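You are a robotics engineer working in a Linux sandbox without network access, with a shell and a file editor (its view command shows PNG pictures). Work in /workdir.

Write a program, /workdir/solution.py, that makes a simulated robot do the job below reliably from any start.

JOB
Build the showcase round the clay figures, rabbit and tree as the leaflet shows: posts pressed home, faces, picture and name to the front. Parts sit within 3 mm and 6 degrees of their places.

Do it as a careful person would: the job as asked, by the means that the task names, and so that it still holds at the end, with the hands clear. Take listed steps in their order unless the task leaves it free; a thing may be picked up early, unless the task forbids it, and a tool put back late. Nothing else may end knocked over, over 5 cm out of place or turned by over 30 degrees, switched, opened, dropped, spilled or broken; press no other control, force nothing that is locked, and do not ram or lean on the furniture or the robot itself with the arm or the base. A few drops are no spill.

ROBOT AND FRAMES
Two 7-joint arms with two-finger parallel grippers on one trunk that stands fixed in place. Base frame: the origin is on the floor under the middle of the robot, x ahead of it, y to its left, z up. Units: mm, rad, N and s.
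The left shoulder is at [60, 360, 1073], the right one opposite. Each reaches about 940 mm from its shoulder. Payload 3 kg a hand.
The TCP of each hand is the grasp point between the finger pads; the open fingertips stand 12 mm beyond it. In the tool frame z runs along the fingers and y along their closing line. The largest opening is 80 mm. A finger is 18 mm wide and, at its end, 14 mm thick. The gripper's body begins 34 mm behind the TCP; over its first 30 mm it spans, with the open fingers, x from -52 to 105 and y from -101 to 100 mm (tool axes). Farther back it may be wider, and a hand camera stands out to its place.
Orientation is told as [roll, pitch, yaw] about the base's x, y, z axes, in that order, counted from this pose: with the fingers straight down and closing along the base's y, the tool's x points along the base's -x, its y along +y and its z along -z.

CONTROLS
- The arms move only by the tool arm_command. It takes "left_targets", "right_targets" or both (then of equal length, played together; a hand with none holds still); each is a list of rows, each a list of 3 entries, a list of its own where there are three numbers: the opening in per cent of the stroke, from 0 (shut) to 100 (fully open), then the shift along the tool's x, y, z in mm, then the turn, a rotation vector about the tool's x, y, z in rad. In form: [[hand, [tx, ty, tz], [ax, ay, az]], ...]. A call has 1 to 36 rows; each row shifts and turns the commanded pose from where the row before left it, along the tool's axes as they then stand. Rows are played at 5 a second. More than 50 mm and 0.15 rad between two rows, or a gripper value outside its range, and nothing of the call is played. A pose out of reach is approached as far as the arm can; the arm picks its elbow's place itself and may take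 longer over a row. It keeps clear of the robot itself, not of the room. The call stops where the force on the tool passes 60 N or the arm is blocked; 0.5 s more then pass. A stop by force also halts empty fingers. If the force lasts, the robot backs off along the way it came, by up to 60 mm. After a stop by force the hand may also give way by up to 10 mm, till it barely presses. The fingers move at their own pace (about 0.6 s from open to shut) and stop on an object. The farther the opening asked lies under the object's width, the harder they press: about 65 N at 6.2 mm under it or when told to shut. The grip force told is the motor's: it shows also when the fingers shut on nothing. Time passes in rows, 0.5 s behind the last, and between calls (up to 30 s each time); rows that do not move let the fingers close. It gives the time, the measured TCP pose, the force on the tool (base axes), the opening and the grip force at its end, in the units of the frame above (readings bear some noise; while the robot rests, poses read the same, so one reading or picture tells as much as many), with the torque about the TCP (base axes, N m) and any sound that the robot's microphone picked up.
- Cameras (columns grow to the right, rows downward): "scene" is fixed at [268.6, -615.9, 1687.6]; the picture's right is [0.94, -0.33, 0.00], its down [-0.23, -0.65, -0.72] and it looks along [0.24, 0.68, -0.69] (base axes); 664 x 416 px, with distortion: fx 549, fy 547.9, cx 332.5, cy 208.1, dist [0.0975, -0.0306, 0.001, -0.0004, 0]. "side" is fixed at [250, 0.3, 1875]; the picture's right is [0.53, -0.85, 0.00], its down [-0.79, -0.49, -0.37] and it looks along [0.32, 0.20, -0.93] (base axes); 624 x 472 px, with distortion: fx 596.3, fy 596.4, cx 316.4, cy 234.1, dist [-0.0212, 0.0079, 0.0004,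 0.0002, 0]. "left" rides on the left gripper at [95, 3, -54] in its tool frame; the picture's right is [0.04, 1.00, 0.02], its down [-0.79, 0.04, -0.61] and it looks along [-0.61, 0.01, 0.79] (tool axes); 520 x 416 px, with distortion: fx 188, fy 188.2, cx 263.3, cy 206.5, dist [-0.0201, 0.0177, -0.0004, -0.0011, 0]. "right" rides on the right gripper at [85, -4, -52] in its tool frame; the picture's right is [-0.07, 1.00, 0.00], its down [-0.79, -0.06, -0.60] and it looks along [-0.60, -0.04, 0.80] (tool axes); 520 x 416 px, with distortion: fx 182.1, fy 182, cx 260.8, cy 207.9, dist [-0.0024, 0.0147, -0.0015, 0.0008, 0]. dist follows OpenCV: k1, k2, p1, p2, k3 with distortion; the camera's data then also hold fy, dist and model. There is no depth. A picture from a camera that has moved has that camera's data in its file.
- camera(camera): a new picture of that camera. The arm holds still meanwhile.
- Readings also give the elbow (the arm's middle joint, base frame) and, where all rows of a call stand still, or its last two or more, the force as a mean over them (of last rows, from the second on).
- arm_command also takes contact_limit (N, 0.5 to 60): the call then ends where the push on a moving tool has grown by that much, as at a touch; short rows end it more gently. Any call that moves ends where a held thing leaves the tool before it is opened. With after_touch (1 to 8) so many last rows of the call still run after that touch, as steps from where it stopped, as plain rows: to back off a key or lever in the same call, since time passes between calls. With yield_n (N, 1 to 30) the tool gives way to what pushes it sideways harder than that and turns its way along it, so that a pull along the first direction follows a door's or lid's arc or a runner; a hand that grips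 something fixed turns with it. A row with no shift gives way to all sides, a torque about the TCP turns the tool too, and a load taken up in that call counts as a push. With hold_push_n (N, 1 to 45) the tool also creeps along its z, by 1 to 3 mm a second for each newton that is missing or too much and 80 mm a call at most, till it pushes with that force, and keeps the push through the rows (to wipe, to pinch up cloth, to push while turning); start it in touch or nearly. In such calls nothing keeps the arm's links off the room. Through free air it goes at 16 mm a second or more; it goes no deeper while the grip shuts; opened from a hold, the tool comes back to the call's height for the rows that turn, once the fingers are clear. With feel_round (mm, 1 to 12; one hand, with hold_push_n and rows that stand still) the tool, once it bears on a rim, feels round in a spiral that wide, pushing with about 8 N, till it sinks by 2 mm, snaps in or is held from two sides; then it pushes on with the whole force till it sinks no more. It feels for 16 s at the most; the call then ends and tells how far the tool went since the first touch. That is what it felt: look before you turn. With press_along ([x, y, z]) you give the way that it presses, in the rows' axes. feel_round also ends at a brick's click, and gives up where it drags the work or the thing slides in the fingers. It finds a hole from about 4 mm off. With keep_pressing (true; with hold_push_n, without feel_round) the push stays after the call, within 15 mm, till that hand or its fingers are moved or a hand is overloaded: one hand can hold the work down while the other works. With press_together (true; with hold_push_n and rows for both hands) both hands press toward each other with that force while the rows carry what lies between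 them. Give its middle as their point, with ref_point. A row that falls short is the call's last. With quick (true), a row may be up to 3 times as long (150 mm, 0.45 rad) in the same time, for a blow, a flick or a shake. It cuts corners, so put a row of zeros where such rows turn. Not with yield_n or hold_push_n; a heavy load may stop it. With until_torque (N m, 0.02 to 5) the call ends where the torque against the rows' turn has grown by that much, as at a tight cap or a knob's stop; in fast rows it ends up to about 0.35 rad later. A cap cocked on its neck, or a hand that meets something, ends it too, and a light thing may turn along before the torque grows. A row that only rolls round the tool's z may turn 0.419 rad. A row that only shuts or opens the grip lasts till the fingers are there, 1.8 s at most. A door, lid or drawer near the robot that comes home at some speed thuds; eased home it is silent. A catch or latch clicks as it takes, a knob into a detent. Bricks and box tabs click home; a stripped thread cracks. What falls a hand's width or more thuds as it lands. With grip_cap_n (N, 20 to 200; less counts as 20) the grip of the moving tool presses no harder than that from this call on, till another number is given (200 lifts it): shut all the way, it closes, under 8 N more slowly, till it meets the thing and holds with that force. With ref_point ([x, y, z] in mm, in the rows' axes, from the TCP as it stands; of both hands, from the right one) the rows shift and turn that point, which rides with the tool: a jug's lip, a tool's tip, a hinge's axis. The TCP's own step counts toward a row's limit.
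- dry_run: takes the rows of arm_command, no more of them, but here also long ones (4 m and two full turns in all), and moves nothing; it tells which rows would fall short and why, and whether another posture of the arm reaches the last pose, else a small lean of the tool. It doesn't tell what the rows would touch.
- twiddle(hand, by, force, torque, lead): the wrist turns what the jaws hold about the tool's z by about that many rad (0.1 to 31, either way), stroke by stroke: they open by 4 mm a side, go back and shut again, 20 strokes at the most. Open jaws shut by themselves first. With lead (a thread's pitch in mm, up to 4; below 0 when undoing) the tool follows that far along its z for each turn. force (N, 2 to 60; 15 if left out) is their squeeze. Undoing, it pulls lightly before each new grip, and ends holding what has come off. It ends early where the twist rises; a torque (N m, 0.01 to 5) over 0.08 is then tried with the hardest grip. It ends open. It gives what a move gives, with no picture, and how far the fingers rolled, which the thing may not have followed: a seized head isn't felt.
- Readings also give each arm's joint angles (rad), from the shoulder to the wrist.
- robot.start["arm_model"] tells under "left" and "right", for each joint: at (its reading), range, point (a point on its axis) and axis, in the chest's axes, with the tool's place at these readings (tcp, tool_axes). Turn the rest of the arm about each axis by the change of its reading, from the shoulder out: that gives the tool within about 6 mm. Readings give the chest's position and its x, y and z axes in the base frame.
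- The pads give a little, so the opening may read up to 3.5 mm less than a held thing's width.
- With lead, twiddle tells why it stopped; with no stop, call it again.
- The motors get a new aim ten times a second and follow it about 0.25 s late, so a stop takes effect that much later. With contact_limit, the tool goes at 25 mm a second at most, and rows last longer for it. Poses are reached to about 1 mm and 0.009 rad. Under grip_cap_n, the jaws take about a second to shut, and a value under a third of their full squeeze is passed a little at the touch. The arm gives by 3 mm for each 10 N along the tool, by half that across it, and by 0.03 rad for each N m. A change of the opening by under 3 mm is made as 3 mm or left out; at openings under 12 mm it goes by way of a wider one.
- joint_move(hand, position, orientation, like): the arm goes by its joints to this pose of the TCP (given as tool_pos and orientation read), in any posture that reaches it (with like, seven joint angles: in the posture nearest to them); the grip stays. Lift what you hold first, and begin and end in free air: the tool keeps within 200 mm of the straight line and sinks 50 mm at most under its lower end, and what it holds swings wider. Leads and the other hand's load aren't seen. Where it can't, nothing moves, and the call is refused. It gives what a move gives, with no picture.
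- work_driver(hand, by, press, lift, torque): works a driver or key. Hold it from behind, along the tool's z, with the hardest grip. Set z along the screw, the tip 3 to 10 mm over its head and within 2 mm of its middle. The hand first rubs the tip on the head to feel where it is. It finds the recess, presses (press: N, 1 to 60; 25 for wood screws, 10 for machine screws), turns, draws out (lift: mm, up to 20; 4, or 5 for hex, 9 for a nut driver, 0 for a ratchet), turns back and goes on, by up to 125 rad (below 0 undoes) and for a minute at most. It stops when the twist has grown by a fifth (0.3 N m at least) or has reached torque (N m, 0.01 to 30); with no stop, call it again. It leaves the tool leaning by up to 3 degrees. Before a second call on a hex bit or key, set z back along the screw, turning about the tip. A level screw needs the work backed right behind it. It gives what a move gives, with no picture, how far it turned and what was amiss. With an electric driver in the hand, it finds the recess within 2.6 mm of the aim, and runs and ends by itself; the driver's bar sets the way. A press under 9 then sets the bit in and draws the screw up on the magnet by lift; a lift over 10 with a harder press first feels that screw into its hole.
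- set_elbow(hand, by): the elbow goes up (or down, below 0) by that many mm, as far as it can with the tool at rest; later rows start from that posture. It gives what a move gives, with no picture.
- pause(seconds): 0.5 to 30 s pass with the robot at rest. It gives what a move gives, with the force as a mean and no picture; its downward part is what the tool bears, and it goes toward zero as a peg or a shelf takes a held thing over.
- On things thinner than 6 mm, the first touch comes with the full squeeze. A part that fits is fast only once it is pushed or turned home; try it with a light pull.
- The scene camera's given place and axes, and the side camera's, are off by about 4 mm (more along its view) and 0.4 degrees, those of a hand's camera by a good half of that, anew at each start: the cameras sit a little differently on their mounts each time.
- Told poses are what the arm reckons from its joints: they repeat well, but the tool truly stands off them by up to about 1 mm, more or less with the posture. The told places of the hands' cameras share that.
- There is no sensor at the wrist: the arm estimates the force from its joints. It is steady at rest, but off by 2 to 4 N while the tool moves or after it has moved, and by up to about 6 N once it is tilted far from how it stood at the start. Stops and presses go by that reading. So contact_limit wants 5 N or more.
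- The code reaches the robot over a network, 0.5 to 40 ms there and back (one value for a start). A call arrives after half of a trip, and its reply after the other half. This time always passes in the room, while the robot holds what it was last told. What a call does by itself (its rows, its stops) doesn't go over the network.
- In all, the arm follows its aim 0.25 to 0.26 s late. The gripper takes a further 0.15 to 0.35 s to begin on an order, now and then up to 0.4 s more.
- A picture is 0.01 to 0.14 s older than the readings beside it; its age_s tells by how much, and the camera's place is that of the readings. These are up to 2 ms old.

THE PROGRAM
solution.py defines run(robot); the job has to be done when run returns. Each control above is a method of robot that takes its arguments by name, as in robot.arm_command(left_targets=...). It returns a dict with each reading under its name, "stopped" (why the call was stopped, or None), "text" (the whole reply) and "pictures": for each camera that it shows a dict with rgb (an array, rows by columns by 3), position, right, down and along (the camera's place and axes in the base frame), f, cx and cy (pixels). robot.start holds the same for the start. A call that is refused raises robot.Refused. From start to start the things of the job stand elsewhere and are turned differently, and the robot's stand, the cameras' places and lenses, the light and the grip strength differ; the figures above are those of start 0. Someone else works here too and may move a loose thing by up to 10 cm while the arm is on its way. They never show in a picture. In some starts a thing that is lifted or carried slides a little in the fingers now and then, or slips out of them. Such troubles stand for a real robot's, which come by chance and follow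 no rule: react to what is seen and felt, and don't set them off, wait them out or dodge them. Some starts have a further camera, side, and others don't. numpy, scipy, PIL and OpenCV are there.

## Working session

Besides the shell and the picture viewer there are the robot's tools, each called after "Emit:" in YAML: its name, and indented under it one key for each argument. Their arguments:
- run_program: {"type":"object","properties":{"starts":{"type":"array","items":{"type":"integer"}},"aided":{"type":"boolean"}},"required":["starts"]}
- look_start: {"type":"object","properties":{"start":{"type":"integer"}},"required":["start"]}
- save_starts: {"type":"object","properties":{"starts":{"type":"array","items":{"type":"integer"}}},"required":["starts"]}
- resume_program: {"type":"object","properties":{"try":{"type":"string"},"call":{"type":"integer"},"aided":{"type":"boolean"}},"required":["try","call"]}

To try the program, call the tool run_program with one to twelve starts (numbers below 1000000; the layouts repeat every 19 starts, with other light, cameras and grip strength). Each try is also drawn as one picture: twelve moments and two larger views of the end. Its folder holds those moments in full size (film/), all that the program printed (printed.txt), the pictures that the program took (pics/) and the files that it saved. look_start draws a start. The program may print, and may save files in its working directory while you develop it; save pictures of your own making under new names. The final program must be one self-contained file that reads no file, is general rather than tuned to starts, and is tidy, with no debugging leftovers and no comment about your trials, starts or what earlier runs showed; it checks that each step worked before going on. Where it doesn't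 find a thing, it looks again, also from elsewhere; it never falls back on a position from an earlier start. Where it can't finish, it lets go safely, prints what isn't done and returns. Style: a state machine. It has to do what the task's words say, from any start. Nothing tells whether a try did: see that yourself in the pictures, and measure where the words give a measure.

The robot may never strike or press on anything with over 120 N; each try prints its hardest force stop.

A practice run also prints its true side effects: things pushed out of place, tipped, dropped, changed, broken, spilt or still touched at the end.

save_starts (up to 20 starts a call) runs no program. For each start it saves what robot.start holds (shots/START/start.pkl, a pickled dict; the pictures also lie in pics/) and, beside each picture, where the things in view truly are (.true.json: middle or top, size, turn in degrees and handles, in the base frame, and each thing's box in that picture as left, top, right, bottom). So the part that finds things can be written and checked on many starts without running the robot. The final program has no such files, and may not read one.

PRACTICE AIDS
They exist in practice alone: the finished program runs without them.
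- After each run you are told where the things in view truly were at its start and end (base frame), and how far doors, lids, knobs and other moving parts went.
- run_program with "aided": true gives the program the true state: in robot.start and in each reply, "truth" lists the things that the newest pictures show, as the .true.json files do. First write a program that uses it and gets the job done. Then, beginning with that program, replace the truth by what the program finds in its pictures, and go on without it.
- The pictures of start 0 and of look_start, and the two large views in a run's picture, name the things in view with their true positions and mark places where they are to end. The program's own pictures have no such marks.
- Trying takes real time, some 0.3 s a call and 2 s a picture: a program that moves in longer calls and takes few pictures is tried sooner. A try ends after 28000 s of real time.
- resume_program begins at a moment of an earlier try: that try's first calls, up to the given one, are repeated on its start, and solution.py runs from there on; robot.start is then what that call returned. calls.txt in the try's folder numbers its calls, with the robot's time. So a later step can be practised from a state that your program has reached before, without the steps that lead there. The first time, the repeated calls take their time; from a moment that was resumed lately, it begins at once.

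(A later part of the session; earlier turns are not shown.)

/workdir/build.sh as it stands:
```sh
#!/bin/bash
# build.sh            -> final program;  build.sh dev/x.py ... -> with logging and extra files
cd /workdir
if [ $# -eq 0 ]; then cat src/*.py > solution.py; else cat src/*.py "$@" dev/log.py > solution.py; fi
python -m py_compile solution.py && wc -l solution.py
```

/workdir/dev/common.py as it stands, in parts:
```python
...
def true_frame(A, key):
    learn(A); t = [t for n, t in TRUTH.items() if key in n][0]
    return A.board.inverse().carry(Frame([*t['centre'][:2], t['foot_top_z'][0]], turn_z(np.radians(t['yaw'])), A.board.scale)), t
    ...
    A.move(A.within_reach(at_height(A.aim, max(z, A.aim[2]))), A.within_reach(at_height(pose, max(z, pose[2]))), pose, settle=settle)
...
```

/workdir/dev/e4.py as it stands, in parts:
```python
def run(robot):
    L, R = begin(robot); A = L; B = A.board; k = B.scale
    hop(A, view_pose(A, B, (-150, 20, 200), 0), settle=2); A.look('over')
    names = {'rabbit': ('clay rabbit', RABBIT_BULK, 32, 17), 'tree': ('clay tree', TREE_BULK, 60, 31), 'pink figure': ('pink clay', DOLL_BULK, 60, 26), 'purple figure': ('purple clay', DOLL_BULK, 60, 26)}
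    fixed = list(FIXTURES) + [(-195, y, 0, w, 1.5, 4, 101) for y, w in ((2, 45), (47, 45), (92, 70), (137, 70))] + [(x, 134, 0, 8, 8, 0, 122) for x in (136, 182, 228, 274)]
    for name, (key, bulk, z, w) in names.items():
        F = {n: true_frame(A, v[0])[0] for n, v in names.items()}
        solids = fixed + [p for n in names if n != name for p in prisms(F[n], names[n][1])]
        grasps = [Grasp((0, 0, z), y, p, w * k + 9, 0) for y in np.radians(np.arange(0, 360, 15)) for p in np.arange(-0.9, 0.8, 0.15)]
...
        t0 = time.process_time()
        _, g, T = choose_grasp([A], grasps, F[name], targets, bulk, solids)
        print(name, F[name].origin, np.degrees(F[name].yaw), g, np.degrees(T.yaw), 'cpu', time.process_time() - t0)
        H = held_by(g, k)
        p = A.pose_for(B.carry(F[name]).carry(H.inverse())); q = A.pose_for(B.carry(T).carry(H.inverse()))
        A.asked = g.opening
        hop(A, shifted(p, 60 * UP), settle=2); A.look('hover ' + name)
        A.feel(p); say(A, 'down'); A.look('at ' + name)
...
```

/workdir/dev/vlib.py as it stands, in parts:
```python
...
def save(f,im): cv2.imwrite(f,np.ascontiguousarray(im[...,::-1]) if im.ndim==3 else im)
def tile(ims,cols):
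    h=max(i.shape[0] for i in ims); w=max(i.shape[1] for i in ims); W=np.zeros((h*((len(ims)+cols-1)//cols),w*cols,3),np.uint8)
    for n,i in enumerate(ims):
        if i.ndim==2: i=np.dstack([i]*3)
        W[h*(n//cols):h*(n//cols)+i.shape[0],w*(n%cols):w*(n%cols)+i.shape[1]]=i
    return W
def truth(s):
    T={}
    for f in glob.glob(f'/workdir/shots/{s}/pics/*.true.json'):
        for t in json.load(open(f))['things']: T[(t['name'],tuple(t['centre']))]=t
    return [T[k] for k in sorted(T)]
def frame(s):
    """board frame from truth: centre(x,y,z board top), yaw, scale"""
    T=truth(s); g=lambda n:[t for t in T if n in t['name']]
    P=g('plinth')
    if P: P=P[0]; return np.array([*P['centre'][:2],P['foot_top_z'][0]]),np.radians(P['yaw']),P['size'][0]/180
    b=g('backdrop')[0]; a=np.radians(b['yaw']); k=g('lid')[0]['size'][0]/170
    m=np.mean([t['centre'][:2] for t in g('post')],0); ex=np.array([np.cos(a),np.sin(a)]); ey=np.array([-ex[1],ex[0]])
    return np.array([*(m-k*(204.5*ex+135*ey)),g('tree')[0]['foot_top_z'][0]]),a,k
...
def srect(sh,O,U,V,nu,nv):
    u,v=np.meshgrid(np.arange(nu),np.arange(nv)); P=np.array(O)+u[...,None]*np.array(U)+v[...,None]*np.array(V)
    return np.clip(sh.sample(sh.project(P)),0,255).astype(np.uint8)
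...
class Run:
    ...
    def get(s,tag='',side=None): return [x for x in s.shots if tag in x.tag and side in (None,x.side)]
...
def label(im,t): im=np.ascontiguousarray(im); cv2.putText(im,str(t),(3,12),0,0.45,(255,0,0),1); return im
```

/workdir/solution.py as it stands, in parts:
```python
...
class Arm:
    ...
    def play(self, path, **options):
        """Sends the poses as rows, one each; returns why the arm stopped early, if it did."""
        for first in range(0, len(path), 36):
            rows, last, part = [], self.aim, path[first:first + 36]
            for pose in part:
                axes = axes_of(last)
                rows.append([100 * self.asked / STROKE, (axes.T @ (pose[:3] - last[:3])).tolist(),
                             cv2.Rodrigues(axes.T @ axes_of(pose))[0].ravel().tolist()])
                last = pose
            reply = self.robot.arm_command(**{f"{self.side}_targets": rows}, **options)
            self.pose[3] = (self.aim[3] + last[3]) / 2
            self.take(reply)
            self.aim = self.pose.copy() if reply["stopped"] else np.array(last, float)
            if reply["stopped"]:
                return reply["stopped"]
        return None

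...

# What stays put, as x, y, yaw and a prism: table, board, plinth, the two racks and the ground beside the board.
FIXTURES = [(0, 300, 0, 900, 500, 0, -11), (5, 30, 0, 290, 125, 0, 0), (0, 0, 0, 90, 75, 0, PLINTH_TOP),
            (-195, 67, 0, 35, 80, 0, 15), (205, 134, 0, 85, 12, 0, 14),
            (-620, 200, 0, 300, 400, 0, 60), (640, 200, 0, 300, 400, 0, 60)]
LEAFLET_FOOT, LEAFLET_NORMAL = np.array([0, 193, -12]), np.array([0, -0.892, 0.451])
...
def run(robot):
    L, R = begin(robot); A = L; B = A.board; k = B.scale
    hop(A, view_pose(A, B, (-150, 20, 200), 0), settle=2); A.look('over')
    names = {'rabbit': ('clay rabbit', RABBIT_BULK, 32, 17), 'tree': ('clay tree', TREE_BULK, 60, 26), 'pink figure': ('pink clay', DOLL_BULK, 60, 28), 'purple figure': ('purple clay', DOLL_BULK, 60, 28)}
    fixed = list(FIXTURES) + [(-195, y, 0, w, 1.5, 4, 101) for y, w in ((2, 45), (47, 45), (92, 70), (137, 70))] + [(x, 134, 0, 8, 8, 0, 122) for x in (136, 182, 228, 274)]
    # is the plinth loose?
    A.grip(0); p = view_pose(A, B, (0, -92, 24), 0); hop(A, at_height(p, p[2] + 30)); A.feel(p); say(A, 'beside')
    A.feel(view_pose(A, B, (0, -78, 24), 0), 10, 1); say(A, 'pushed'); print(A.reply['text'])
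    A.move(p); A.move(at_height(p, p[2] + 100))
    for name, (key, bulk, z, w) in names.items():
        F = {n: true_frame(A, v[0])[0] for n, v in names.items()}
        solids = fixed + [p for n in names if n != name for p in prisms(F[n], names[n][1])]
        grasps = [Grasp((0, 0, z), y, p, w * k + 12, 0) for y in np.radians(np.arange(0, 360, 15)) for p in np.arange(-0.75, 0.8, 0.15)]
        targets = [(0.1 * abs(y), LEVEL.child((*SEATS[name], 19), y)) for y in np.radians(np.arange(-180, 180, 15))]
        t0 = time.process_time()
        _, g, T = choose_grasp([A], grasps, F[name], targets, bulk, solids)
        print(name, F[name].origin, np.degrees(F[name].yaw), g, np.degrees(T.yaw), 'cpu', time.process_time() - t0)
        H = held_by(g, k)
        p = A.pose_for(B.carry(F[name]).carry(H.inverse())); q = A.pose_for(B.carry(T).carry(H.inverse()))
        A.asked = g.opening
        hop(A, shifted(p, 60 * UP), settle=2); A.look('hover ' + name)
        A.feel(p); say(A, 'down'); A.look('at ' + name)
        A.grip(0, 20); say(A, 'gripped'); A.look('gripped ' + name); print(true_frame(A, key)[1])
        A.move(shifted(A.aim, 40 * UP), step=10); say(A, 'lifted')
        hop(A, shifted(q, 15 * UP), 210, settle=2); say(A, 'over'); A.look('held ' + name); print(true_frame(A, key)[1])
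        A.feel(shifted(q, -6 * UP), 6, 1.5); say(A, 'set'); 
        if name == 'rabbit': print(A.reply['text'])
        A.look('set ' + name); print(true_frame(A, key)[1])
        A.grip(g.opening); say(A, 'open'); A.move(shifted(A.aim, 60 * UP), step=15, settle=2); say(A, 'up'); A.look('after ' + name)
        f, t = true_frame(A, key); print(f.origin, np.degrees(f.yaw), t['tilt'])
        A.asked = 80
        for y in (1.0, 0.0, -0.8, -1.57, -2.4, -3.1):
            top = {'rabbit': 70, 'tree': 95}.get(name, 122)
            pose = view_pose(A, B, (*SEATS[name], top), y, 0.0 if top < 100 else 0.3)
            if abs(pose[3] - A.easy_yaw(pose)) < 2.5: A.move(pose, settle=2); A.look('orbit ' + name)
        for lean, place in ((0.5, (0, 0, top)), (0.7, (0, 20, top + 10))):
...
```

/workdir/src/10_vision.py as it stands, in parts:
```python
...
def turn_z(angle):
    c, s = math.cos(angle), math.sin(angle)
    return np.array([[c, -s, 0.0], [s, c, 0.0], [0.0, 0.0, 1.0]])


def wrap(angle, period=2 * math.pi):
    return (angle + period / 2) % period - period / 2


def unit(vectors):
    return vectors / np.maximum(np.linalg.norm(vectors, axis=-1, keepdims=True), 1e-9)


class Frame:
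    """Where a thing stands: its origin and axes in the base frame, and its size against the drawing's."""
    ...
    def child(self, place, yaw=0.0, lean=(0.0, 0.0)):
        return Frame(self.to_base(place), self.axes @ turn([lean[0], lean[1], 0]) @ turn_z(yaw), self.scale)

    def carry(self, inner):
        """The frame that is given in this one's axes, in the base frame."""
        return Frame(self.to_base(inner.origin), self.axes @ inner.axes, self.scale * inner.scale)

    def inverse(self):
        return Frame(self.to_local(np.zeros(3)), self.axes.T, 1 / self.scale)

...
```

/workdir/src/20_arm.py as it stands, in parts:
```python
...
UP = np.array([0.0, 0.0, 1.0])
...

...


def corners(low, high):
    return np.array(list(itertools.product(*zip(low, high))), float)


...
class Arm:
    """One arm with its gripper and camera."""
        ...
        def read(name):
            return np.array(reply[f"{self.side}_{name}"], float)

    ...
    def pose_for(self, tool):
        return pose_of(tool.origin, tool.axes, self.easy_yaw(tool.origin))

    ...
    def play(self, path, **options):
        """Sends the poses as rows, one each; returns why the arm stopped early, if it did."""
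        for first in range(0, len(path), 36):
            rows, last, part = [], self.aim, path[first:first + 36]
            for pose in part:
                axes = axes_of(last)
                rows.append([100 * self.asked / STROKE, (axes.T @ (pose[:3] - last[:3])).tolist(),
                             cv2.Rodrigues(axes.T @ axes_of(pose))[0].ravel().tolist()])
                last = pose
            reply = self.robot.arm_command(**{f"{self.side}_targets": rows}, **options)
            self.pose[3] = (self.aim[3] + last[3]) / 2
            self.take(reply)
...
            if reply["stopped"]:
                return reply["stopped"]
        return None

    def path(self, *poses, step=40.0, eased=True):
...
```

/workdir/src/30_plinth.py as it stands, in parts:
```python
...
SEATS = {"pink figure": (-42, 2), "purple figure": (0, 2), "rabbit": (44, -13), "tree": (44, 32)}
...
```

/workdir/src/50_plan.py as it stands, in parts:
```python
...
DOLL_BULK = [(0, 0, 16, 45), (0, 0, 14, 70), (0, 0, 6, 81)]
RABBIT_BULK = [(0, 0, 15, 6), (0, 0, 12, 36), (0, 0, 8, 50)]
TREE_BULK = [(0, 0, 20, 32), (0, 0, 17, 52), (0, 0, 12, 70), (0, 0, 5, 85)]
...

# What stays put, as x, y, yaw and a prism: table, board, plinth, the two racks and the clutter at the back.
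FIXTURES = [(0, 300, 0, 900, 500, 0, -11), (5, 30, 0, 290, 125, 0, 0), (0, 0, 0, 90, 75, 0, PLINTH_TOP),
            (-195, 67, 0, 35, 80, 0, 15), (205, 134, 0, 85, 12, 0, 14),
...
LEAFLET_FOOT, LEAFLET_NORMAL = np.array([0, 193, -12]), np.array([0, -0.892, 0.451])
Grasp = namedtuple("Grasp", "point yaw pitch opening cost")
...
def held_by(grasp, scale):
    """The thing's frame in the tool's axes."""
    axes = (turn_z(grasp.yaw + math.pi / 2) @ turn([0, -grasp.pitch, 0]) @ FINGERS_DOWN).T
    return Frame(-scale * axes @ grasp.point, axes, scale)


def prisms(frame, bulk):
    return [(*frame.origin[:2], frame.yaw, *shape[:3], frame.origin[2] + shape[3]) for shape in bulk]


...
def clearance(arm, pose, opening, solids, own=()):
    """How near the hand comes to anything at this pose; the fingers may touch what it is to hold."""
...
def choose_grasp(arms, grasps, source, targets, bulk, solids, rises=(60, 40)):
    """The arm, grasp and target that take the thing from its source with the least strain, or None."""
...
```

```bash
cd /workdir && python - <<'EOF'
p='/workdir/src/50_plan.py'; s=open(p).read()
s=s.replace("(-620, 200, 0, 300, 400, 0, 60), (640, 200, 0, 300, 400, 0, 60)]","(-620, 360, 0, 300, 300, 0, 50), (650, 350, 0, 300, 300, 0, 50)]")
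s=s.replace("and the ground beside the board.","and the clutter at the back.")
open(p,'w').write(s)
p='/workdir/src/20_arm.py'; s=open(p).read()
s=s.replace('''            self.aim = self.pose.copy() if reply["stopped"] else np.array(last, float)
''','''            self.aim = nearest_on([self.aim, *part], self.pose) if reply["stopped"] else np.array(last, float)
''')
s=s.replace('''def corners(low''','''def nearest_on(path, pose):
    """The pose on the path that lies nearest to the given one."""
    weights = np.array([1, 1, 1, 100, 100, 100])
    starts, ways = np.array(path[:-1]) * weights, np.diff(path, axis=0) * weights
    shares = np.sum((pose * weights - starts) * ways, 1) / np.maximum(np.sum(ways ** 2, 1), 1e-9)
    nearest = starts + np.clip(shares, 0, 1)[:, None] * ways
    return nearest[np.argmin(np.linalg.norm(nearest - pose * weights, axis=1))] / weights


def corners(low''')
open(p,'w').write(s)
p='/workdir/dev/e4.py'; s=open(p).read()
a=s.index('    # is the plinth'); b=s.index('    for name, (key')
s=s[:a]+s[b:]
s=s.replace("SEATS[name], 19)","SEATS[name], 17)").replace("        if name == 'rabbit': print(A.reply['text'])\n","").replace("TREE_BULK, 60, 26","TREE_BULK, 60, 31").replace("60, 28)","60, 26)").replace("w * k + 12","w * k + 9").replace("np.arange(-0.75, 0.8, 0.15)","np.arange(-0.9, 0.8, 0.15)")
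s=s.replace("print(true_frame(A, key)[1])","tell(A, key)")
open(p,'w').write(s)
EOF
cat >> dev/common.py <<'EOF'
def tell(A, key):
    f, t = true_frame(A, key); print('     true', f.origin, 'yaw %.0f tilt %d' % (np.degrees(f.yaw), t['tilt']))
EOF
cat > dev/t9.py <<'EOF'
exec(open('/workdir/dev/vlib.py').read())
class Fake: pass
LEVEL = Frame(np.zeros(3), np.eye(3))
names = {'rabbit': ('clay rabbit', RABBIT_BULK, [(33, 17,0.5),(19,21,0)]), 'tree': ('clay tree', TREE_BULK, [(60, 31,0)]), 'pink figure': ('pink clay', DOLL_BULK, [(61, 26,0)]), 'purple figure': ('purple clay', DOLL_BULK, [(61, 26,0)])}
fixed = list(FIXTURES) + [(-195, y, 0, w, 1.5, 4, 101) for y, w in ((2, 45), (47, 45), (92, 70), (137, 70))] + [(x, 134, 0, 8, 8, 0, 122) for x in (136, 182, 228, 274)]
for s in list(range(19))+[123456]:
    r=Fake(); r.start=pickle.load(open(f'shots/{s}/start.pkl','rb')); c,a,k=frame(s); B=Frame(c,turn_z(a),k)
    arms=[Arm(r,'left'),Arm(r,'right')]
    for A in arms: A.board=B
    F={}
    for n,v in names.items():
        t=[t for t in truth(s) if v[0] in t['name']][0]; F[n]=B.inverse().carry(Frame([*t['centre'][:2],c[2]],turn_z(np.radians(t['yaw'])),k))
    o='%2d'%s
    for name,(key,bulk,gs) in names.items():
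        solids = fixed + [p for n in names if n != name for p in prisms(F[n], names[n][1])]
        grasps = [Grasp((0, 0, z), y, p, w * k + 9, e) for z,w,e in gs for y in np.radians(np.arange(0, 360, 15)) for p in np.arange(-0.9, 0.8, 0.15)]
        targets = [(0.1 * abs(y), LEVEL.child((*SEATS[name], 17), y)) for y in np.radians(np.arange(-180, 180, 15))]
        b=choose_grasp(arms, grasps, F[name], targets, bulk, solids)
        if b is None: o+=' | NONE'
        else:
            A,g,T=b; p=A.pose_for(B.carry(F[name]).carry(held_by(g,k).inverse())); q=A.pose_for(B.carry(T).carry(held_by(g,k).inverse()))
            o+=' | %s z%d p%5.2f y%4.1f room %4.1f %4.1f'%(A.side[0],g.point[2],g.pitch,p[3],clearance(A,p,g.opening,solids),clearance(A,q,g.opening,solids))
        F[name]=LEVEL.child((*SEATS[name],17))
    print(o)
EOF
time python dev/t9.py; ./build.sh dev/common.py dev/e4.py
```

```text
 0 | l z33 p 0.00 y-0.8 room 14.3 16.3 | l z60 p 0.00 y 0.6 room 10.4 15.2 | l z61 p 0.00 y-0.2 room 20.7 16.3 | l z61 p-0.15 y-2.5 room 12.6 13.2
 1 | l z33 p-0.15 y-0.5 room  6.9 15.4 | l z60 p 0.00 y-1.9 room 15.7 27.3 | l z61 p 0.15 y-1.0 room  8.7 15.8 | l z61 p 0.15 y-0.2 room  9.4  9.0
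 2 | l z33 p 0.60 y-0.5 room  3.7 13.8 | l z60 p 0.00 y-0.2 room  8.2 15.6 | l z61 p 0.30 y-0.7 room  8.8 14.7 | r z61 p 0.00 y 1.7 room  9.7 10.7
 3 | l z33 p 0.15 y-0.7 room  7.9 14.8 | l z60 p 0.00 y 1.1 room 10.4 26.4 | l z61 p 0.00 y-0.3 room 14.5  9.0 | l z61 p-0.15 y-1.6 room 15.4 10.8
 4 | NONE | l z60 p 0.00 y-1.9 room 11.0 13.3 | l z61 p 0.00 y-0.6 room  6.1 10.8 | l z61 p 0.15 y-0.3 room 10.7  9.9
 5 | r z33 p-0.15 y 2.3 room  8.0 15.4 | l z60 p 0.15 y 0.4 room 10.1  8.0 | l z61 p 0.00 y 0.4 room  7.8 16.3 | l z61 p 0.00 y-0.2 room 11.6 10.6
 6 | NONE | l z60 p 0.00 y-1.8 room  8.7 32.2 | l z61 p 0.00 y-1.2 room 10.2 10.3 | l z61 p 0.15 y-0.1 room  9.7 14.1
 7 | r z33 p 0.00 y 0.9 room  9.7 16.3 | l z60 p-0.15 y-1.9 room  9.8 23.1 | l z61 p 0.15 y-1.3 room  9.4 14.7 | l z61 p 0.00 y-0.0 room 10.8 18.3
 8 | l z33 p-0.60 y-2.0 room  9.9 11.8 | l z60 p 0.00 y 0.7 room 13.3 13.8 | l z61 p 0.00 y-0.9 room 26.8 12.7 | l z61 p 0.15 y-0.1 room 13.0 10.3
 9 | l z33 p-0.45 y-1.7 room  3.9 11.1 | l z60 p 0.15 y 0.1 room  8.3 11.0 | l z61 p 0.00 y-0.2 room 14.8 12.3 | l z61 p 0.00 y-0.9 room  8.2 15.9
10 | l z33 p 0.30 y 0.8 room  2.3 13.9 | l z60 p 0.00 y-0.0 room 19.4 26.4 | l z61 p 0.00 y-0.8 room  7.1  9.0 | l z61 p 0.00 y-1.0 room  8.9 10.1
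11 | l z33 p 0.30 y 0.4 room  1.1 12.6 | r z60 p 0.00 y 0.9 room 15.0 13.8 | r z61 p 0.45 y 1.2 room  9.9  9.1 | l z61 p 0.15 y-0.6 room 10.9 12.7
12 | l z33 p 0.30 y-1.1 room 13.3 12.6 | r z60 p 0.15 y 1.1 room 10.1 23.8 | r z61 p 0.30 y 1.2 room 19.8 10.8 | r z61 p 0.15 y-0.1 room 11.2 12.2
13 | l z33 p-0.60 y-2.2 room  6.1 11.1 | l z60 p 0.00 y-2.0 room  9.0 13.3 | l z61 p 0.00 y-0.6 room  9.7 13.2 | l z61 p 0.00 y-1.2 room 17.8 10.5
14 | NONE | l z60 p-0.15 y-2.8 room 13.5 26.5 | r z61 p-0.15 y-0.7 room 12.8 15.7 | l z61 p 0.00 y-1.2 room  6.9 12.6
15 | l z33 p 0.00 y-1.0 room  7.0 16.7 | l z60 p-0.15 y-2.2 room 10.7 13.8 | l z61 p-0.15 y-3.0 room 14.5 22.1 | l z61 p-0.15 y-2.0 room 10.8 10.2
16 | l z33 p 0.60 y-1.2 room  7.9 13.6 | l z60 p 0.00 y 0.6 room  6.9 15.5 | l z61 p-0.15 y-2.6 room 14.5 22.0 | l z61 p-0.15 y-0.9 room 14.3 10.3
17 | NONE | l z60 p-0.15 y-1.6 room  9.6 13.2 | l z61 p-0.15 y-0.9 room 13.0 27.6 | l z61 p 0.00 y-0.2 room 11.3 16.7
18 | l z33 p-0.45 y-1.8 room  8.9 12.2 | l z60 p 0.00 y-0.1 room  9.9 13.9 | l z61 p 0.15 y 0.2 room  9.4 10.9 | l z61 p 0.00 y-0.4 room  9.4 15.7
123456 | NONE | l z60 p 0.00 y-0.5 room 10.2 23.8 | l z61 p 0.00 y-1.6 room  6.8 14.4 | l z61 p 0.00 y-1.2 room 17.8 10.5
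731 solution.py
real	0m30.656s
user	0m30.473s
sys	0m0.280s
```

Emit:
run_program:
  starts: [9,16,10]
  aided: true

```text
start 9: the program ran to its end; ended at 276 s after 152 calls; force stops 0; side effects: none; picture: runs/009_start9/film.png
truly, at the start (base frame, mm): pink clay figure middle [445.0, 333.0, 788.0], turned 170.0 degrees; purple clay figure middle [451.0, 404.0, 788.0], turned 81.0 degrees; green clay tree middle [483.0, 294.0, 790.0], turned 68.0 degrees; white clay rabbit middle [646.0, 299.0, 774.0], turned 21.0 degrees; painted blue backdrop middle [639.0, 390.0, 799.0], turned -77.0 degrees; wide clear pane middle [598.0, 381.0, 799.0], turned -77.0 degrees; narrow clear pane middle [558.0, 371.0, 799.0], turned -77.0 degrees; narrow clear pane middle [517.0, 362.0, 799.0], turned -77.0 degrees; showcase lid middle [573.0, -10.0, 772.0], turned 10.0 degrees; gold name plate middle [666.0, 17.0, 766.0], turned 103.0 degrees; grooved corner post middle [706.0, 92.0, 809.0], turned 103.0 degrees; grooved corner post middle [715.0, 51.0, 809.0], turned 103.0 degrees; grooved corner post middle [725.0, 10.0, 809.0], turned 111.0 degrees; grooved corner post middle [734.0, -32.0, 809.0], turned 103.0 degrees; oblong showcase plinth middle [556.0, 186.0, 761.0], turned -77.0 degrees; showcase work board middle [584.0, 187.0, 753.0], turned -77.0 degrees
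truly, at the end (base frame, mm): pink clay figure middle [548.0, 224.0, 803.0], turned 163.0 degrees; purple clay figure middle [557.0, 187.0, 803.0], turned 58.0 degrees; green clay tree middle [594.0, 153.0, 805.0], turned -77.0 degrees; white clay rabbit middle [553.0, 143.0, 790.0], turned 35.0 degrees; painted blue backdrop middle [639.0, 390.0, 799.0], turned -77.0 degrees; wide clear pane middle [599.0, 381.0, 799.0], turned -77.0 degrees; narrow clear pane middle [558.0, 371.0, 799.0], turned -77.0 degrees; narrow clear pane middle [518.0, 362.0, 799.0], turned -77.0 degrees; showcase lid middle [573.0, -10.0, 772.0], turned 10.0 degrees; gold name plate middle [666.0, 17.0, 766.0], turned 103.0 degrees; grooved corner post middle [706.0, 92.0, 809.0], turned 103.0 degrees; grooved corner post middle [715.0, 51.0, 809.0], turned 103.0 degrees; grooved corner post middle [725.0, 10.0, 809.0], turned 111.0 degrees; grooved corner post middle [734.0, -32.0, 809.0], turned 103.0 degrees; apple doll arm middle [571.0, 617.0, 761.0], turned -77.0 degrees; pink doll bodice middle [566.0, 695.0, 765.0], turned -77.0 degrees
30246251565e-16), opening=np.float64(32.987346956853095), cost=0) -119.99999999999999 cpu 0.2098941320000005
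  #94 down t=176 [-182.19  -80.36   60.17] err [ 0.2  -0.2   0.14] [-1.46  1.09 -5.27] F [1.  0.2 0.7] g 31.7 0.0 
  #96 gripped t=177 [-182.38  -80.2    60.17] err [ 0.3  -0.    0.14] [-1.47 -2.14 -0.63] F [0.4 0.2 1. ] g 23.2 18.4 
     true [-182.43  -80.52    0.01] yaw -113 tilt 0
  #98 lifted t=179 [-182.21  -80.36  102.87] err [ 0.14 -0.14 -0.32] [-1.03 -1.5  -0.44] F [ 0.3 -0.2 -0.5] g 23.2 18.0 
  #99 over t=183 [-41.8    1.99  93.61] err [ 0.03 -0.13  0.23] [-1.06 -1.6   0.32] F [0.1 0.6 0.8] g 23.2 18.3 
     true [-42.11   1.52  33.67] yaw -120 tilt 0
  #101 set t=187 [-41.23   2.53  77.24] err [ 0.63 -0.57 -0.  ] [-1.38 -2.08  0.41] F [-0.2  0.9  0.8] g 23.2 18.5 stopped in row 14 (left hand): the force on the tool changed
     true [-41.86   2.57  17.41] yaw -120 tilt 0
  #103 open t=188 [-42.51   2.27  77.24] err [ 0.13  0.53 -0.  ] [-1.38 -2.08  0.41] F [-0.1  0.1  0. ] g 33.1 0.0 
  #104 up t=190 [-41.93   2.01 142.49] err [ 0.02 -0.05  0.14] [-0.97 -1.45  0.29] F [-0.8  0.4 -0.5] g 33.1 0.0 
[-42.11   1.52  17.41] -120.06988891457264 0
purple figure [-255.92  -56.78   -0.02] 157.93010718752353 Grasp(point=(0, 0, 60), yaw=np.float64(2.356194490192345), pitch=np.float64(1.1102230246251565e-16), opening=np.float64(32.987346956853095), cost=0) 135.0 cpu 0.1714448019999999
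  #124 down t=227 [-255.27  -56.72   59.82] err [ 0.2  -0.6  -0.16] [-0.52  2.43  1.76] F [-0.3 -0.2  0.9] g 32.0 0.1 
  #126 gripped t=229 [-255.27  -56.72   59.82] err [ 0.2  -0.6  -0.16] [-0.52  2.43  1.76] F [-0.2 -0.2  1. ] g 23.7 17.8 
     true [-255.92  -56.78   -0.02] yaw 158 tilt 0
  #128 lifted t=231 [-255.46  -57.01  102.85] err [-0.07 -0.35 -0.32] [-0.37  1.7   1.23] F [-0.4  0.5 -0.4] g 23.7 16.8 
  #129 over t=236 [ 0.16  2.04 92.87] err [ 0.05 -0.1  -0.25] [-2.32  1.11  0.22] F [-0.5 -0.5 -0.3] g 23.7 17.4 
     true [-0.84  1.95 32.6 ] yaw 135 tilt 0
  #131 set t=239 [ 0.08  2.17 77.26] err [ 0.17 -0.03 -0.  ] [-3.02  1.44  0.29] F [-0.4 -0.2  0.5] g 23.7 17.2 stopped in row 12 (left hand): the force on the tool changed
     true [-0.59  3.01 17.43] yaw 135 tilt 0
  #133 open t=240 [ 0.08  2.17 77.26] err [ 0.17 -0.03 -0.  ] [-3.02  1.44  0.29] F [-0.7 -0.1  0.7] g 32.7 0.0 
  #134 up t=242 [  0.16   2.59 142.18] err [ 0.4  -0.02 -0.07] [-2.11  1.01  0.2 ] F [-0.6 -0.4 -0.7] g 32.7 0.0 
[-0.84  1.95 17.43] 134.93010689493144 0
cpu 8 calls 152 shots 69

start 16: the program ran to its end; ended at 275 s after 152 calls; force stops 0; side effects: none; picture: runs/009_start16/film.png
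truly, at the start (base frame, mm): pink clay figure middle [549.0, 244.0, 802.0], turned -178.0 degrees; purple clay figure middle [752.0, 138.0, 802.0], turned -69.0 degrees; green clay tree middle [546.0, 192.0, 805.0], turned 47.0 degrees; white clay rabbit middle [554.0, 287.0, 787.0], turned 156.0 degrees; painted blue backdrop middle [755.0, 261.0, 815.0], turned -86.0 degrees; wide clear pane middle [709.0, 258.0, 815.0], turned -86.0 degrees; narrow clear pane middle [663.0, 255.0, 815.0], turned -86.0 degrees; narrow clear pane middle [617.0, 252.0, 815.0], turned -86.0 degrees; showcase lid middle [595.0, -157.0, 785.0], turned 95.0 degrees; gold name plate middle [702.0, -146.0, 775.0], turned 90.0 degrees; grooved corner post middle [776.0, -76.0, 826.0], turned 99.0 degrees; grooved corner post middle [779.0, -123.0, 826.0], turned -91.0 degrees; grooved corner post middle [782.0, -170.0, 826.0], turned 10.0 degrees; grooved corner post middle [785.0, -217.0, 826.0], turned 94.0 degrees; oblong showcase plinth middle [628.0, 52.0, 773.0], turned -86.0 degrees; showcase work board middle [659.0, 49.0, 764.0], turned -86.0 degrees
truly, at the end (base frame, mm): pink clay figure middle [627.0, 96.0, 820.0], turned 153.0 degrees; purple clay figure middle [631.0, 52.0, 820.0], turned -86.0 degrees; green clay tree middle [664.0, 10.0, 822.0], turned -42.0 degrees; white clay rabbit middle [619.0, 7.0, 804.0], turned -160.0 degrees; painted blue backdrop middle [756.0, 261.0, 815.0], turned -86.0 degrees; wide clear pane middle [710.0, 258.0, 815.0], turned -86.0 degrees; narrow clear pane middle [664.0, 255.0, 815.0], turned -86.0 degrees; narrow clear pane middle [618.0, 252.0, 815.0], turned -86.0 degrees; showcase lid middle [595.0, -157.0, 785.0], turned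 95.0 degrees; gold name plate middle [702.0, -146.0, 775.0], turned 90.0 degrees; grooved corner post middle [776.0, -76.0, 826.0], turned 99.0 degrees; grooved corner post middle [779.0, -123.0, 826.0], turned -91.0 degrees; grooved corner post middle [782.0, -170.0, 826.0], turned 10.0 degrees; grooved corner post middle [785.0, -217.0, 826.0], turned 94.0 degrees; apple doll arm middle [717.0, 480.0, 770.0], turned -86.0 degrees
 pitch=np.float64(1.1102230246251565e-16), opening=np.float64(35.65465067034723), cost=0) -119.99999999999999 cpu 0.1799888789999997
  #94 down t=174 [-191.94  -64.19   59.51] err [ 0.6  -0.1  -0.01] [-0.9   2.07 -1.93] F [-0.9 -0.3  1.6] g 36.0 0.0 
  #96 gripped t=176 [-191.84  -64.1    59.51] err [ 0.7  -0.2  -0.01] [-0.91  0.07 -2.  ] F [-1.  -0.3  1.6] g 25.9 19.3 
     true [-192.06  -64.78   -0.48] yaw -92 tilt 0
  #98 lifted t=177 [-191.98  -64.57   97.94] err [ 0.14 -0.07 -0.43] [-0.63  1.45 -1.35] F [-1.1  0.   1.1] g 25.9 19.4 
  #99 over t=182 [-42.31   2.53  91.42] err [ 0.36  0.24 -0.15] [ 1.16  0.45 -1.7 ] F [-0.2 -1.1  0.5] g 25.9 19.5 
     true [-43.2    2.08  31.73] yaw -121 tilt 0
  #101 set t=185 [-42.1   2.7  76.6] err [ 0.67  0.12 -0.01] [ 1.52  0.6  -2.23] F [-0.8 -1.9  0.4] g 25.9 18.8 stopped in row 14 (left hand): the force on the tool changed
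     true [-43.2    2.07  17.1 ] yaw -121 tilt 0
  #103 open t=186 [-42.     2.79  76.6 ] err [ 0.77  0.02 -0.01] [ 1.52  0.6  -2.23] F [-0.7 -1.8  0.4] g 35.7 0.0 
  #104 up t=188 [-42.32   2.54 135.03] err [ 0.33  0.22 -0.07] [ 2.46  0.42 -1.56] F [-0.8 -0.6 -0.8] g 35.7 0.0 
[-43.2    2.07  17.1 ] -120.60667474504388 0
purple figure [-76.41 126.33  -0.5 ] 17.393327780315108 Grasp(point=(0, 0, 60), yaw=np.float64(4.974188368183839), pitch=np.float64(-0.1499999999999999), opening=np.float64(35.65465067034723), cost=0) 0.0 cpu 0.1392207980000002
  #124 down t=226 [-76.72 126.37  59.78] err [0.   0.3  0.29] [ 2.33  0.97 -1.32] F [ 0.9 -2.2  0.9] g 36.0 0.1 
  #126 gripped t=228 [-76.73 126.27  59.88] err [-0.1   0.3   0.39] [ 2.33  0.97 -1.32] F [ 0.8 -2.1  1. ] g 26.6 19.7 
     true [-76.35 127.31  -0.5 ] yaw 17 tilt 0
  #128 lifted t=230 [-76.44 126.26  98.6 ] err [-0.07  0.    0.06] [ 1.63  0.68 -0.92] F [-0.4 -1.7 -1.9] g 26.6 19.2 
  #129 over t=234 [-0.42  1.84 91.53] err [-0.14  0.29 -0.07] [ 0.02 -0.18  0.18] F [-0.7 -0.4  1.3] g 26.6 19.2 
     true [-0.12  3.27 31.74] yaw 0 tilt 0
  #131 set t=237 [-0.31  2.02 76.7 ] err [ 0.02  0.29 -0.  ] [ 0.02 -0.24  0.24] F [-0.3 -1.5  1.4] g 26.6 19.0 stopped in row 13 (left hand): the force on the tool changed
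     true [-0.12  3.27 17.11] yaw 0 tilt 0
  #133 open t=238 [-0.31  2.02 76.7 ] err [ 0.02  0.29 -0.  ] [ 0.02 -0.24  0.24] F [-0.4 -1.6  1.3] g 35.7 0.0 
  #134 up t=240 [ -0.45   1.66 135.33] err [-0.27  0.27  0.07] [ 0.02 -0.17  0.17] F [ 0.  -1.5 -0.6] g 35.7 0.1 
[-0.12  3.27 17.11] 0.3933282318765789 0
cpu 8 calls 152 shots 69

start 10: the program ran to its end; ended at 288 s after 153 calls; force stops 0; side effects: none; picture: runs/009_start10/film.png
truly, at the start (base frame, mm): pink clay figure middle [672.0, 56.0, 796.0], turned 91.0 degrees; purple clay figure middle [494.0, 266.0, 796.0], turned 16.0 degrees; green clay tree middle [473.0, 129.0, 798.0], turned 73.0 degrees; white clay rabbit middle [498.0, 185.0, 781.0], turned 118.0 degrees; painted blue backdrop middle [686.0, 199.0, 808.0], turned -91.0 degrees; wide clear pane middle [641.0, 200.0, 808.0], turned -91.0 degrees; narrow clear pane middle [596.0, 200.0, 808.0], turned -91.0 degrees; narrow clear pane middle [551.0, 201.0, 808.0], turned -91.0 degrees; showcase lid middle [514.0, -203.0, 779.0], turned -115.0 degrees; gold name plate middle [619.0, -199.0, 772.0], turned 89.0 degrees; grooved corner post middle [679.0, -130.0, 819.0], turned -176.0 degrees; grooved corner post middle [679.0, -176.0, 819.0], turned 89.0 degrees; grooved corner post middle [678.0, -222.0, 819.0], turned -87.0 degrees; grooved corner post middle [678.0, -268.0, 819.0], turned 89.0 degrees; oblong showcase plinth middle [546.0, 6.0, 767.0], turned -91.0 degrees; showcase work board middle [576.0, 1.0, 758.0], turned -91.0 degrees
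truly, at the end (base frame, mm): pink clay figure middle [549.0, 48.0, 813.0], turned 59.0 degrees; purple clay figure middle [548.0, 7.0, 813.0], turned 0.0 degrees; green clay tree middle [578.0, -38.0, 815.0], turned -90.0 degrees; white clay rabbit middle [533.0, -37.0, 798.0], turned -91.0 degrees; painted blue backdrop middle [686.0, 199.0, 808.0], turned -91.0 degrees; wide clear pane middle [641.0, 200.0, 808.0], turned -91.0 degrees; narrow clear pane middle [596.0, 200.0, 808.0], turned -91.0 degrees; narrow clear pane middle [552.0, 201.0, 808.0], turned -91.0 degrees; showcase lid middle [514.0, -203.0, 779.0], turned -115.0 degrees; gold name plate middle [619.0, -199.0, 772.0], turned 89.0 degrees; grooved corner post middle [679.0, -130.0, 819.0], turned -176.0 degrees; grooved corner post middle [679.0, -176.0, 819.0], turned 89.0 degrees; grooved corner post middle [678.0, -222.0, 819.0], turned -87.0 degrees; grooved corner post middle [678.0, -268.0, 819.0], turned 89.0 degrees; apple doll arm middle [666.0, 421.0, 766.0], turned -91.0 degrees; pink doll bodice middle [679.0, 498.0, 769.0], turned -91.0 degrees
0943951023931953), pitch=np.float64(-0.1499999999999999), opening=np.float64(34.84278865653039), cost=0) 150.0 cpu 0.199413002
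  #95 down t=185 [-50.78 126.45  59.28] err [ 0.3  -0.3  -0.14] [-0.26  0.02 -0.03] F [ 0.  -0.7 -0.2] g 36.0 0.0 
  #97 gripped t=187 [-50.58 126.35  59.28] err [ 0.2  -0.5  -0.14] [-0.26  0.02 -0.03] F [-0.1 -0.9 -0.2] g 25.4 17.6 
     true [-51.06 126.14  -0.58] yaw -179 tilt 0
  #99 lifted t=189 [-50.3  126.77  98.82] err [ 0.42 -0.56 -0.59] [-0.18  0.01 -0.02] F [ 0.3 -0.7 -1.5] g 25.4 17.7 
  #100 over t=193 [-41.32   2.4   91.2 ] err [ 0.27 -0.48 -0.62] [-1.5  -1.67  1.33] F [ 0.9 -0.3  0.2] g 25.4 17.1 
     true [-41.8    2.48  31.64] yaw 150 tilt 0
  #102 set t=196 [-41.21   2.8   76.41] err [ 0.75 -0.74 -0.01] [-1.98 -2.2   1.75] F [0.2 0.  0. ] g 25.4 17.3 stopped in row 13 (left hand): the force on the tool changed
     true [-41.79   2.48  16.55] yaw 150 tilt 0
  #104 open t=198 [-41.21   2.8   76.41] err [ 0.75 -0.74 -0.01] [-1.98 -2.2   1.75] F [-0.1  0.  -0.3] g 35.3 0.1 
  #105 up t=200 [-42.04   2.4  136.38] err [ 0.25  0.05 -0.29] [-1.38 -1.54  1.23] F [-0.2 -0.6 -2.1] g 35.3 0.1 
[-41.79   2.48  16.55] 149.56870348989773 0
purple figure [-260.55  -55.03   -0.63] 106.56870081967746 Grasp(point=(0, 0, 60), yaw=np.float64(3.141592653589793), pitch=np.float64(1.1102230246251565e-16), opening=np.float64(34.84278865653039), cost=0) 90.0 cpu 0.18040281800000013
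  #125 down t=239 [-260.47  -55.02   58.63] err [ 0.   -0.1  -0.74] [-0.46  2.88  0.83] F [ 1.   0.  -0.3] g 36.0 0.1 
  #127 gripped t=240 [-260.47  -55.12   58.63] err [-0.1  -0.1  -0.74] [-0.46  2.88  0.83] F [ 1.1  0.2 -0.4] g 26.0 17.3 
     true [-260.55  -55.03   -0.63] yaw 107 tilt 0
  #129 lifted t=242 [-260.08  -55.21   98.87] err [-0.14 -0.35 -0.52] [-0.32  2.02  0.58] F [ 0.5 -0.3 -1.2] g 26.0 17.5 
  #130 over t=247 [-0.06  2.3  91.42] err [ 0.21  0.04 -0.47] [ 1.21 -1.69 -0.54] F [ 1.6  0.2 -0.2] g 26.0 18.0 
     true [-0.55  2.89 31.66] yaw 91 tilt 0
  #132 set t=250 [-0.46  2.5  76.03] err [ 0.48  0.45 -0.  ] [ 1.6  -2.25 -0.72] F [1.  0.1 1.2] g 26.0 17.7 stopped in row 12 (left hand): the force on the tool changed
     true [-0.54  2.89 16.57] yaw 91 tilt 0
  #134 open t=251 [ 0.15  1.7  76.03] err [-0.32 -0.15 -0.  ] [ 1.6  -2.25 -0.72] F [1.6 0.4 0.8] g 35.0 0.0 
  #135 up t=253 [  0.22   2.32 136.29] err [ 0.19 -0.17 -0.07] [ 1.12 -1.57 -0.5 ] F [ 2.6 -0.4 -1.3] g 35.0 0.1 
[-0.53  1.88 16.57] 90.56870139140759 0
cpu 8 calls 153 shots 69
```

```bash
cd /workdir && for s in 9 16 10; do sed -n 3,15p runs/009_start$s/printed.txt | cut -c1-170 | grep -v -E 'lifted|open|up t'; done; cat > dev/t6.py <<'EOF'
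exec(open('/workdir/dev/vlib.py').read())
rows=[]
for name,s in eval(sys.argv[1]):
    R=Run(f'009_start{s}')
    for sh in R.get('orbit '+name)[-8:]:
        t=[t for t in sh.truth if name+' clay' in t['name'] or 'clay '+name in t['name']][0]; B=sh.board
        p=np.array([*t['centre'][:2],t['foot_top_z'][0]]); c=p+[0,0,(25 if name=='rabbit' else 42)*B.scale]; d=c-sh.place; D=np.linalg.norm(d); d/=D
        u=unit(np.cross(d,UP)); v=np.cross(d,u); z=(5 if name=='rabbit' else 3.6)/B.scale
        im=srect(sh,c-u*95/z-v*160/z,u/z,v/z,190,320)
        az=wrap(math.atan2(-d[1],-d[0])-np.radians(t['yaw'])+np.pi/2)
        rows.append(label(im,'%d d%d el%d az%d'%(s,D,np.degrees(np.arcsin(-d[2])),np.degrees(az))))
    while len(rows)%8: rows.append(rows[0]*0)
save(f'v/a.png',tile(rows,8))
EOF
python dev/t6.py "[('pink',16),('purple',10),('rabbit',16),('tree',16)]"
```

```text
  #32 down t=66 [-97.99 123.65  31.49] err [ 0.1   0.7  -0.52] [-1.12  1.87 -0.98] F [-1.4 -0.5  1. ] g 25.1 0.1 
  #34 gripped t=67 [-97.7  123.47  32.46] err [-0.    0.4   0.38] [-1.12  1.87 -0.98] F [-0.9 -0.1  1.4] g 15.4 17.4 
     true [-97.27 123.37   0.05] yaw 96 tilt 2
  #37 over t=74 [ 43.17 -12.61  65.14] err [ 0.12  0.58 -0.08] [-1.23 -0.78  2.18] F [0.2 0.3 0.9] g 15.0 18.5 
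     true [ 42.28 -13.62  30.45] yaw 114 tilt 7
  #39 set t=76 [ 45.14 -13.73  51.26] err [-0.44 -1.27  0.01] [-1.55 -0.98  2.75] F [ 0.  -0.3  1.5] g 15.0 17.9 stopped in row 11 (left hand): the force on the tool chan
     true [ 44.4  -14.11  16.36] yaw 113 tilt 7
[ 44.64 -13.06  17.44] 111.93010789344824 0
  #32 down t=66 [-232.77  -57.62   32.09] err [-0.3  -0.9   0.59] [ 2.66 -1.92 -0.57] F [-0.7 -0.1  1.9] g 26.2 0.1 
  #34 gripped t=68 [-232.85  -57.41   32.38] err [-0.1  -0.8   0.89] [ 2.66 -1.92 -0.57] F [-1.1 -0.2  4.5] g 18.9 16.3 
     true [-233.55  -56.3    -0.49] yaw -117 tilt 1
  #37 over t=75 [ 44.34 -12.23  64.23] err [ 0.57 -0.21  0.43] [ 0.8  -0.87  0.52] F [-2.3  0.4  4. ] g 18.5 18.8 
     true [ 43.92 -11.23  30.78] yaw -74 tilt 2
  #39 set t=78 [ 44.84 -12.17  49.9 ] err [ 0.83 -0.77 -0.01] [ 1.03 -1.12  0.67] F [-1.7  0.6  4.7] g 18.5 18.2 stopped in row 14 (left hand): the force on the tool chan
     true [ 43.92 -11.24  17.12] yaw -73 tilt 2
[ 42.95 -11.18  17.12] -73.60667513387482 0
  #32 down t=65 [-179.81  -50.5    30.69] err [-0.3   0.7  -0.71] [-1.49 -1.17  0.27] F [ 0.3  0.  -0.1] g 26.4 0.1 
  #34 gripped t=67 [-179.71  -50.5    30.79] err [-0.3   0.6  -0.61] [-1.49 -1.17  0.27] F [ 0.3 -0.4  0.1] g 16.7 17.6 
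     true [-179.1  -50.2   -0.6] yaw -151 tilt 0
  #38 over t=79 [ 44.06 -12.56  63.47] err [ 0.31 -0.05 -0.43] [ 1.85 -1.1  -0.06] F [ 3.2 -0.8  1.2] g 16.7 17.9 
     true [ 43.88 -12.77  31.68] yaw 1 tilt 0
  #40 set t=82 [ 44.37 -12.46  47.88] err [ 0.51 -0.37 -0.  ] [2.   0.54 0.44] F [ 1.7 -0.2  2.9] g 16.7 17.6 stopped in row 13 (left hand): the force on the tool changed
     true [ 43.88 -12.77  16.59] yaw -0 tilt 0
[ 43.88 -12.77  16.59] -0.43129365581444895 0
```

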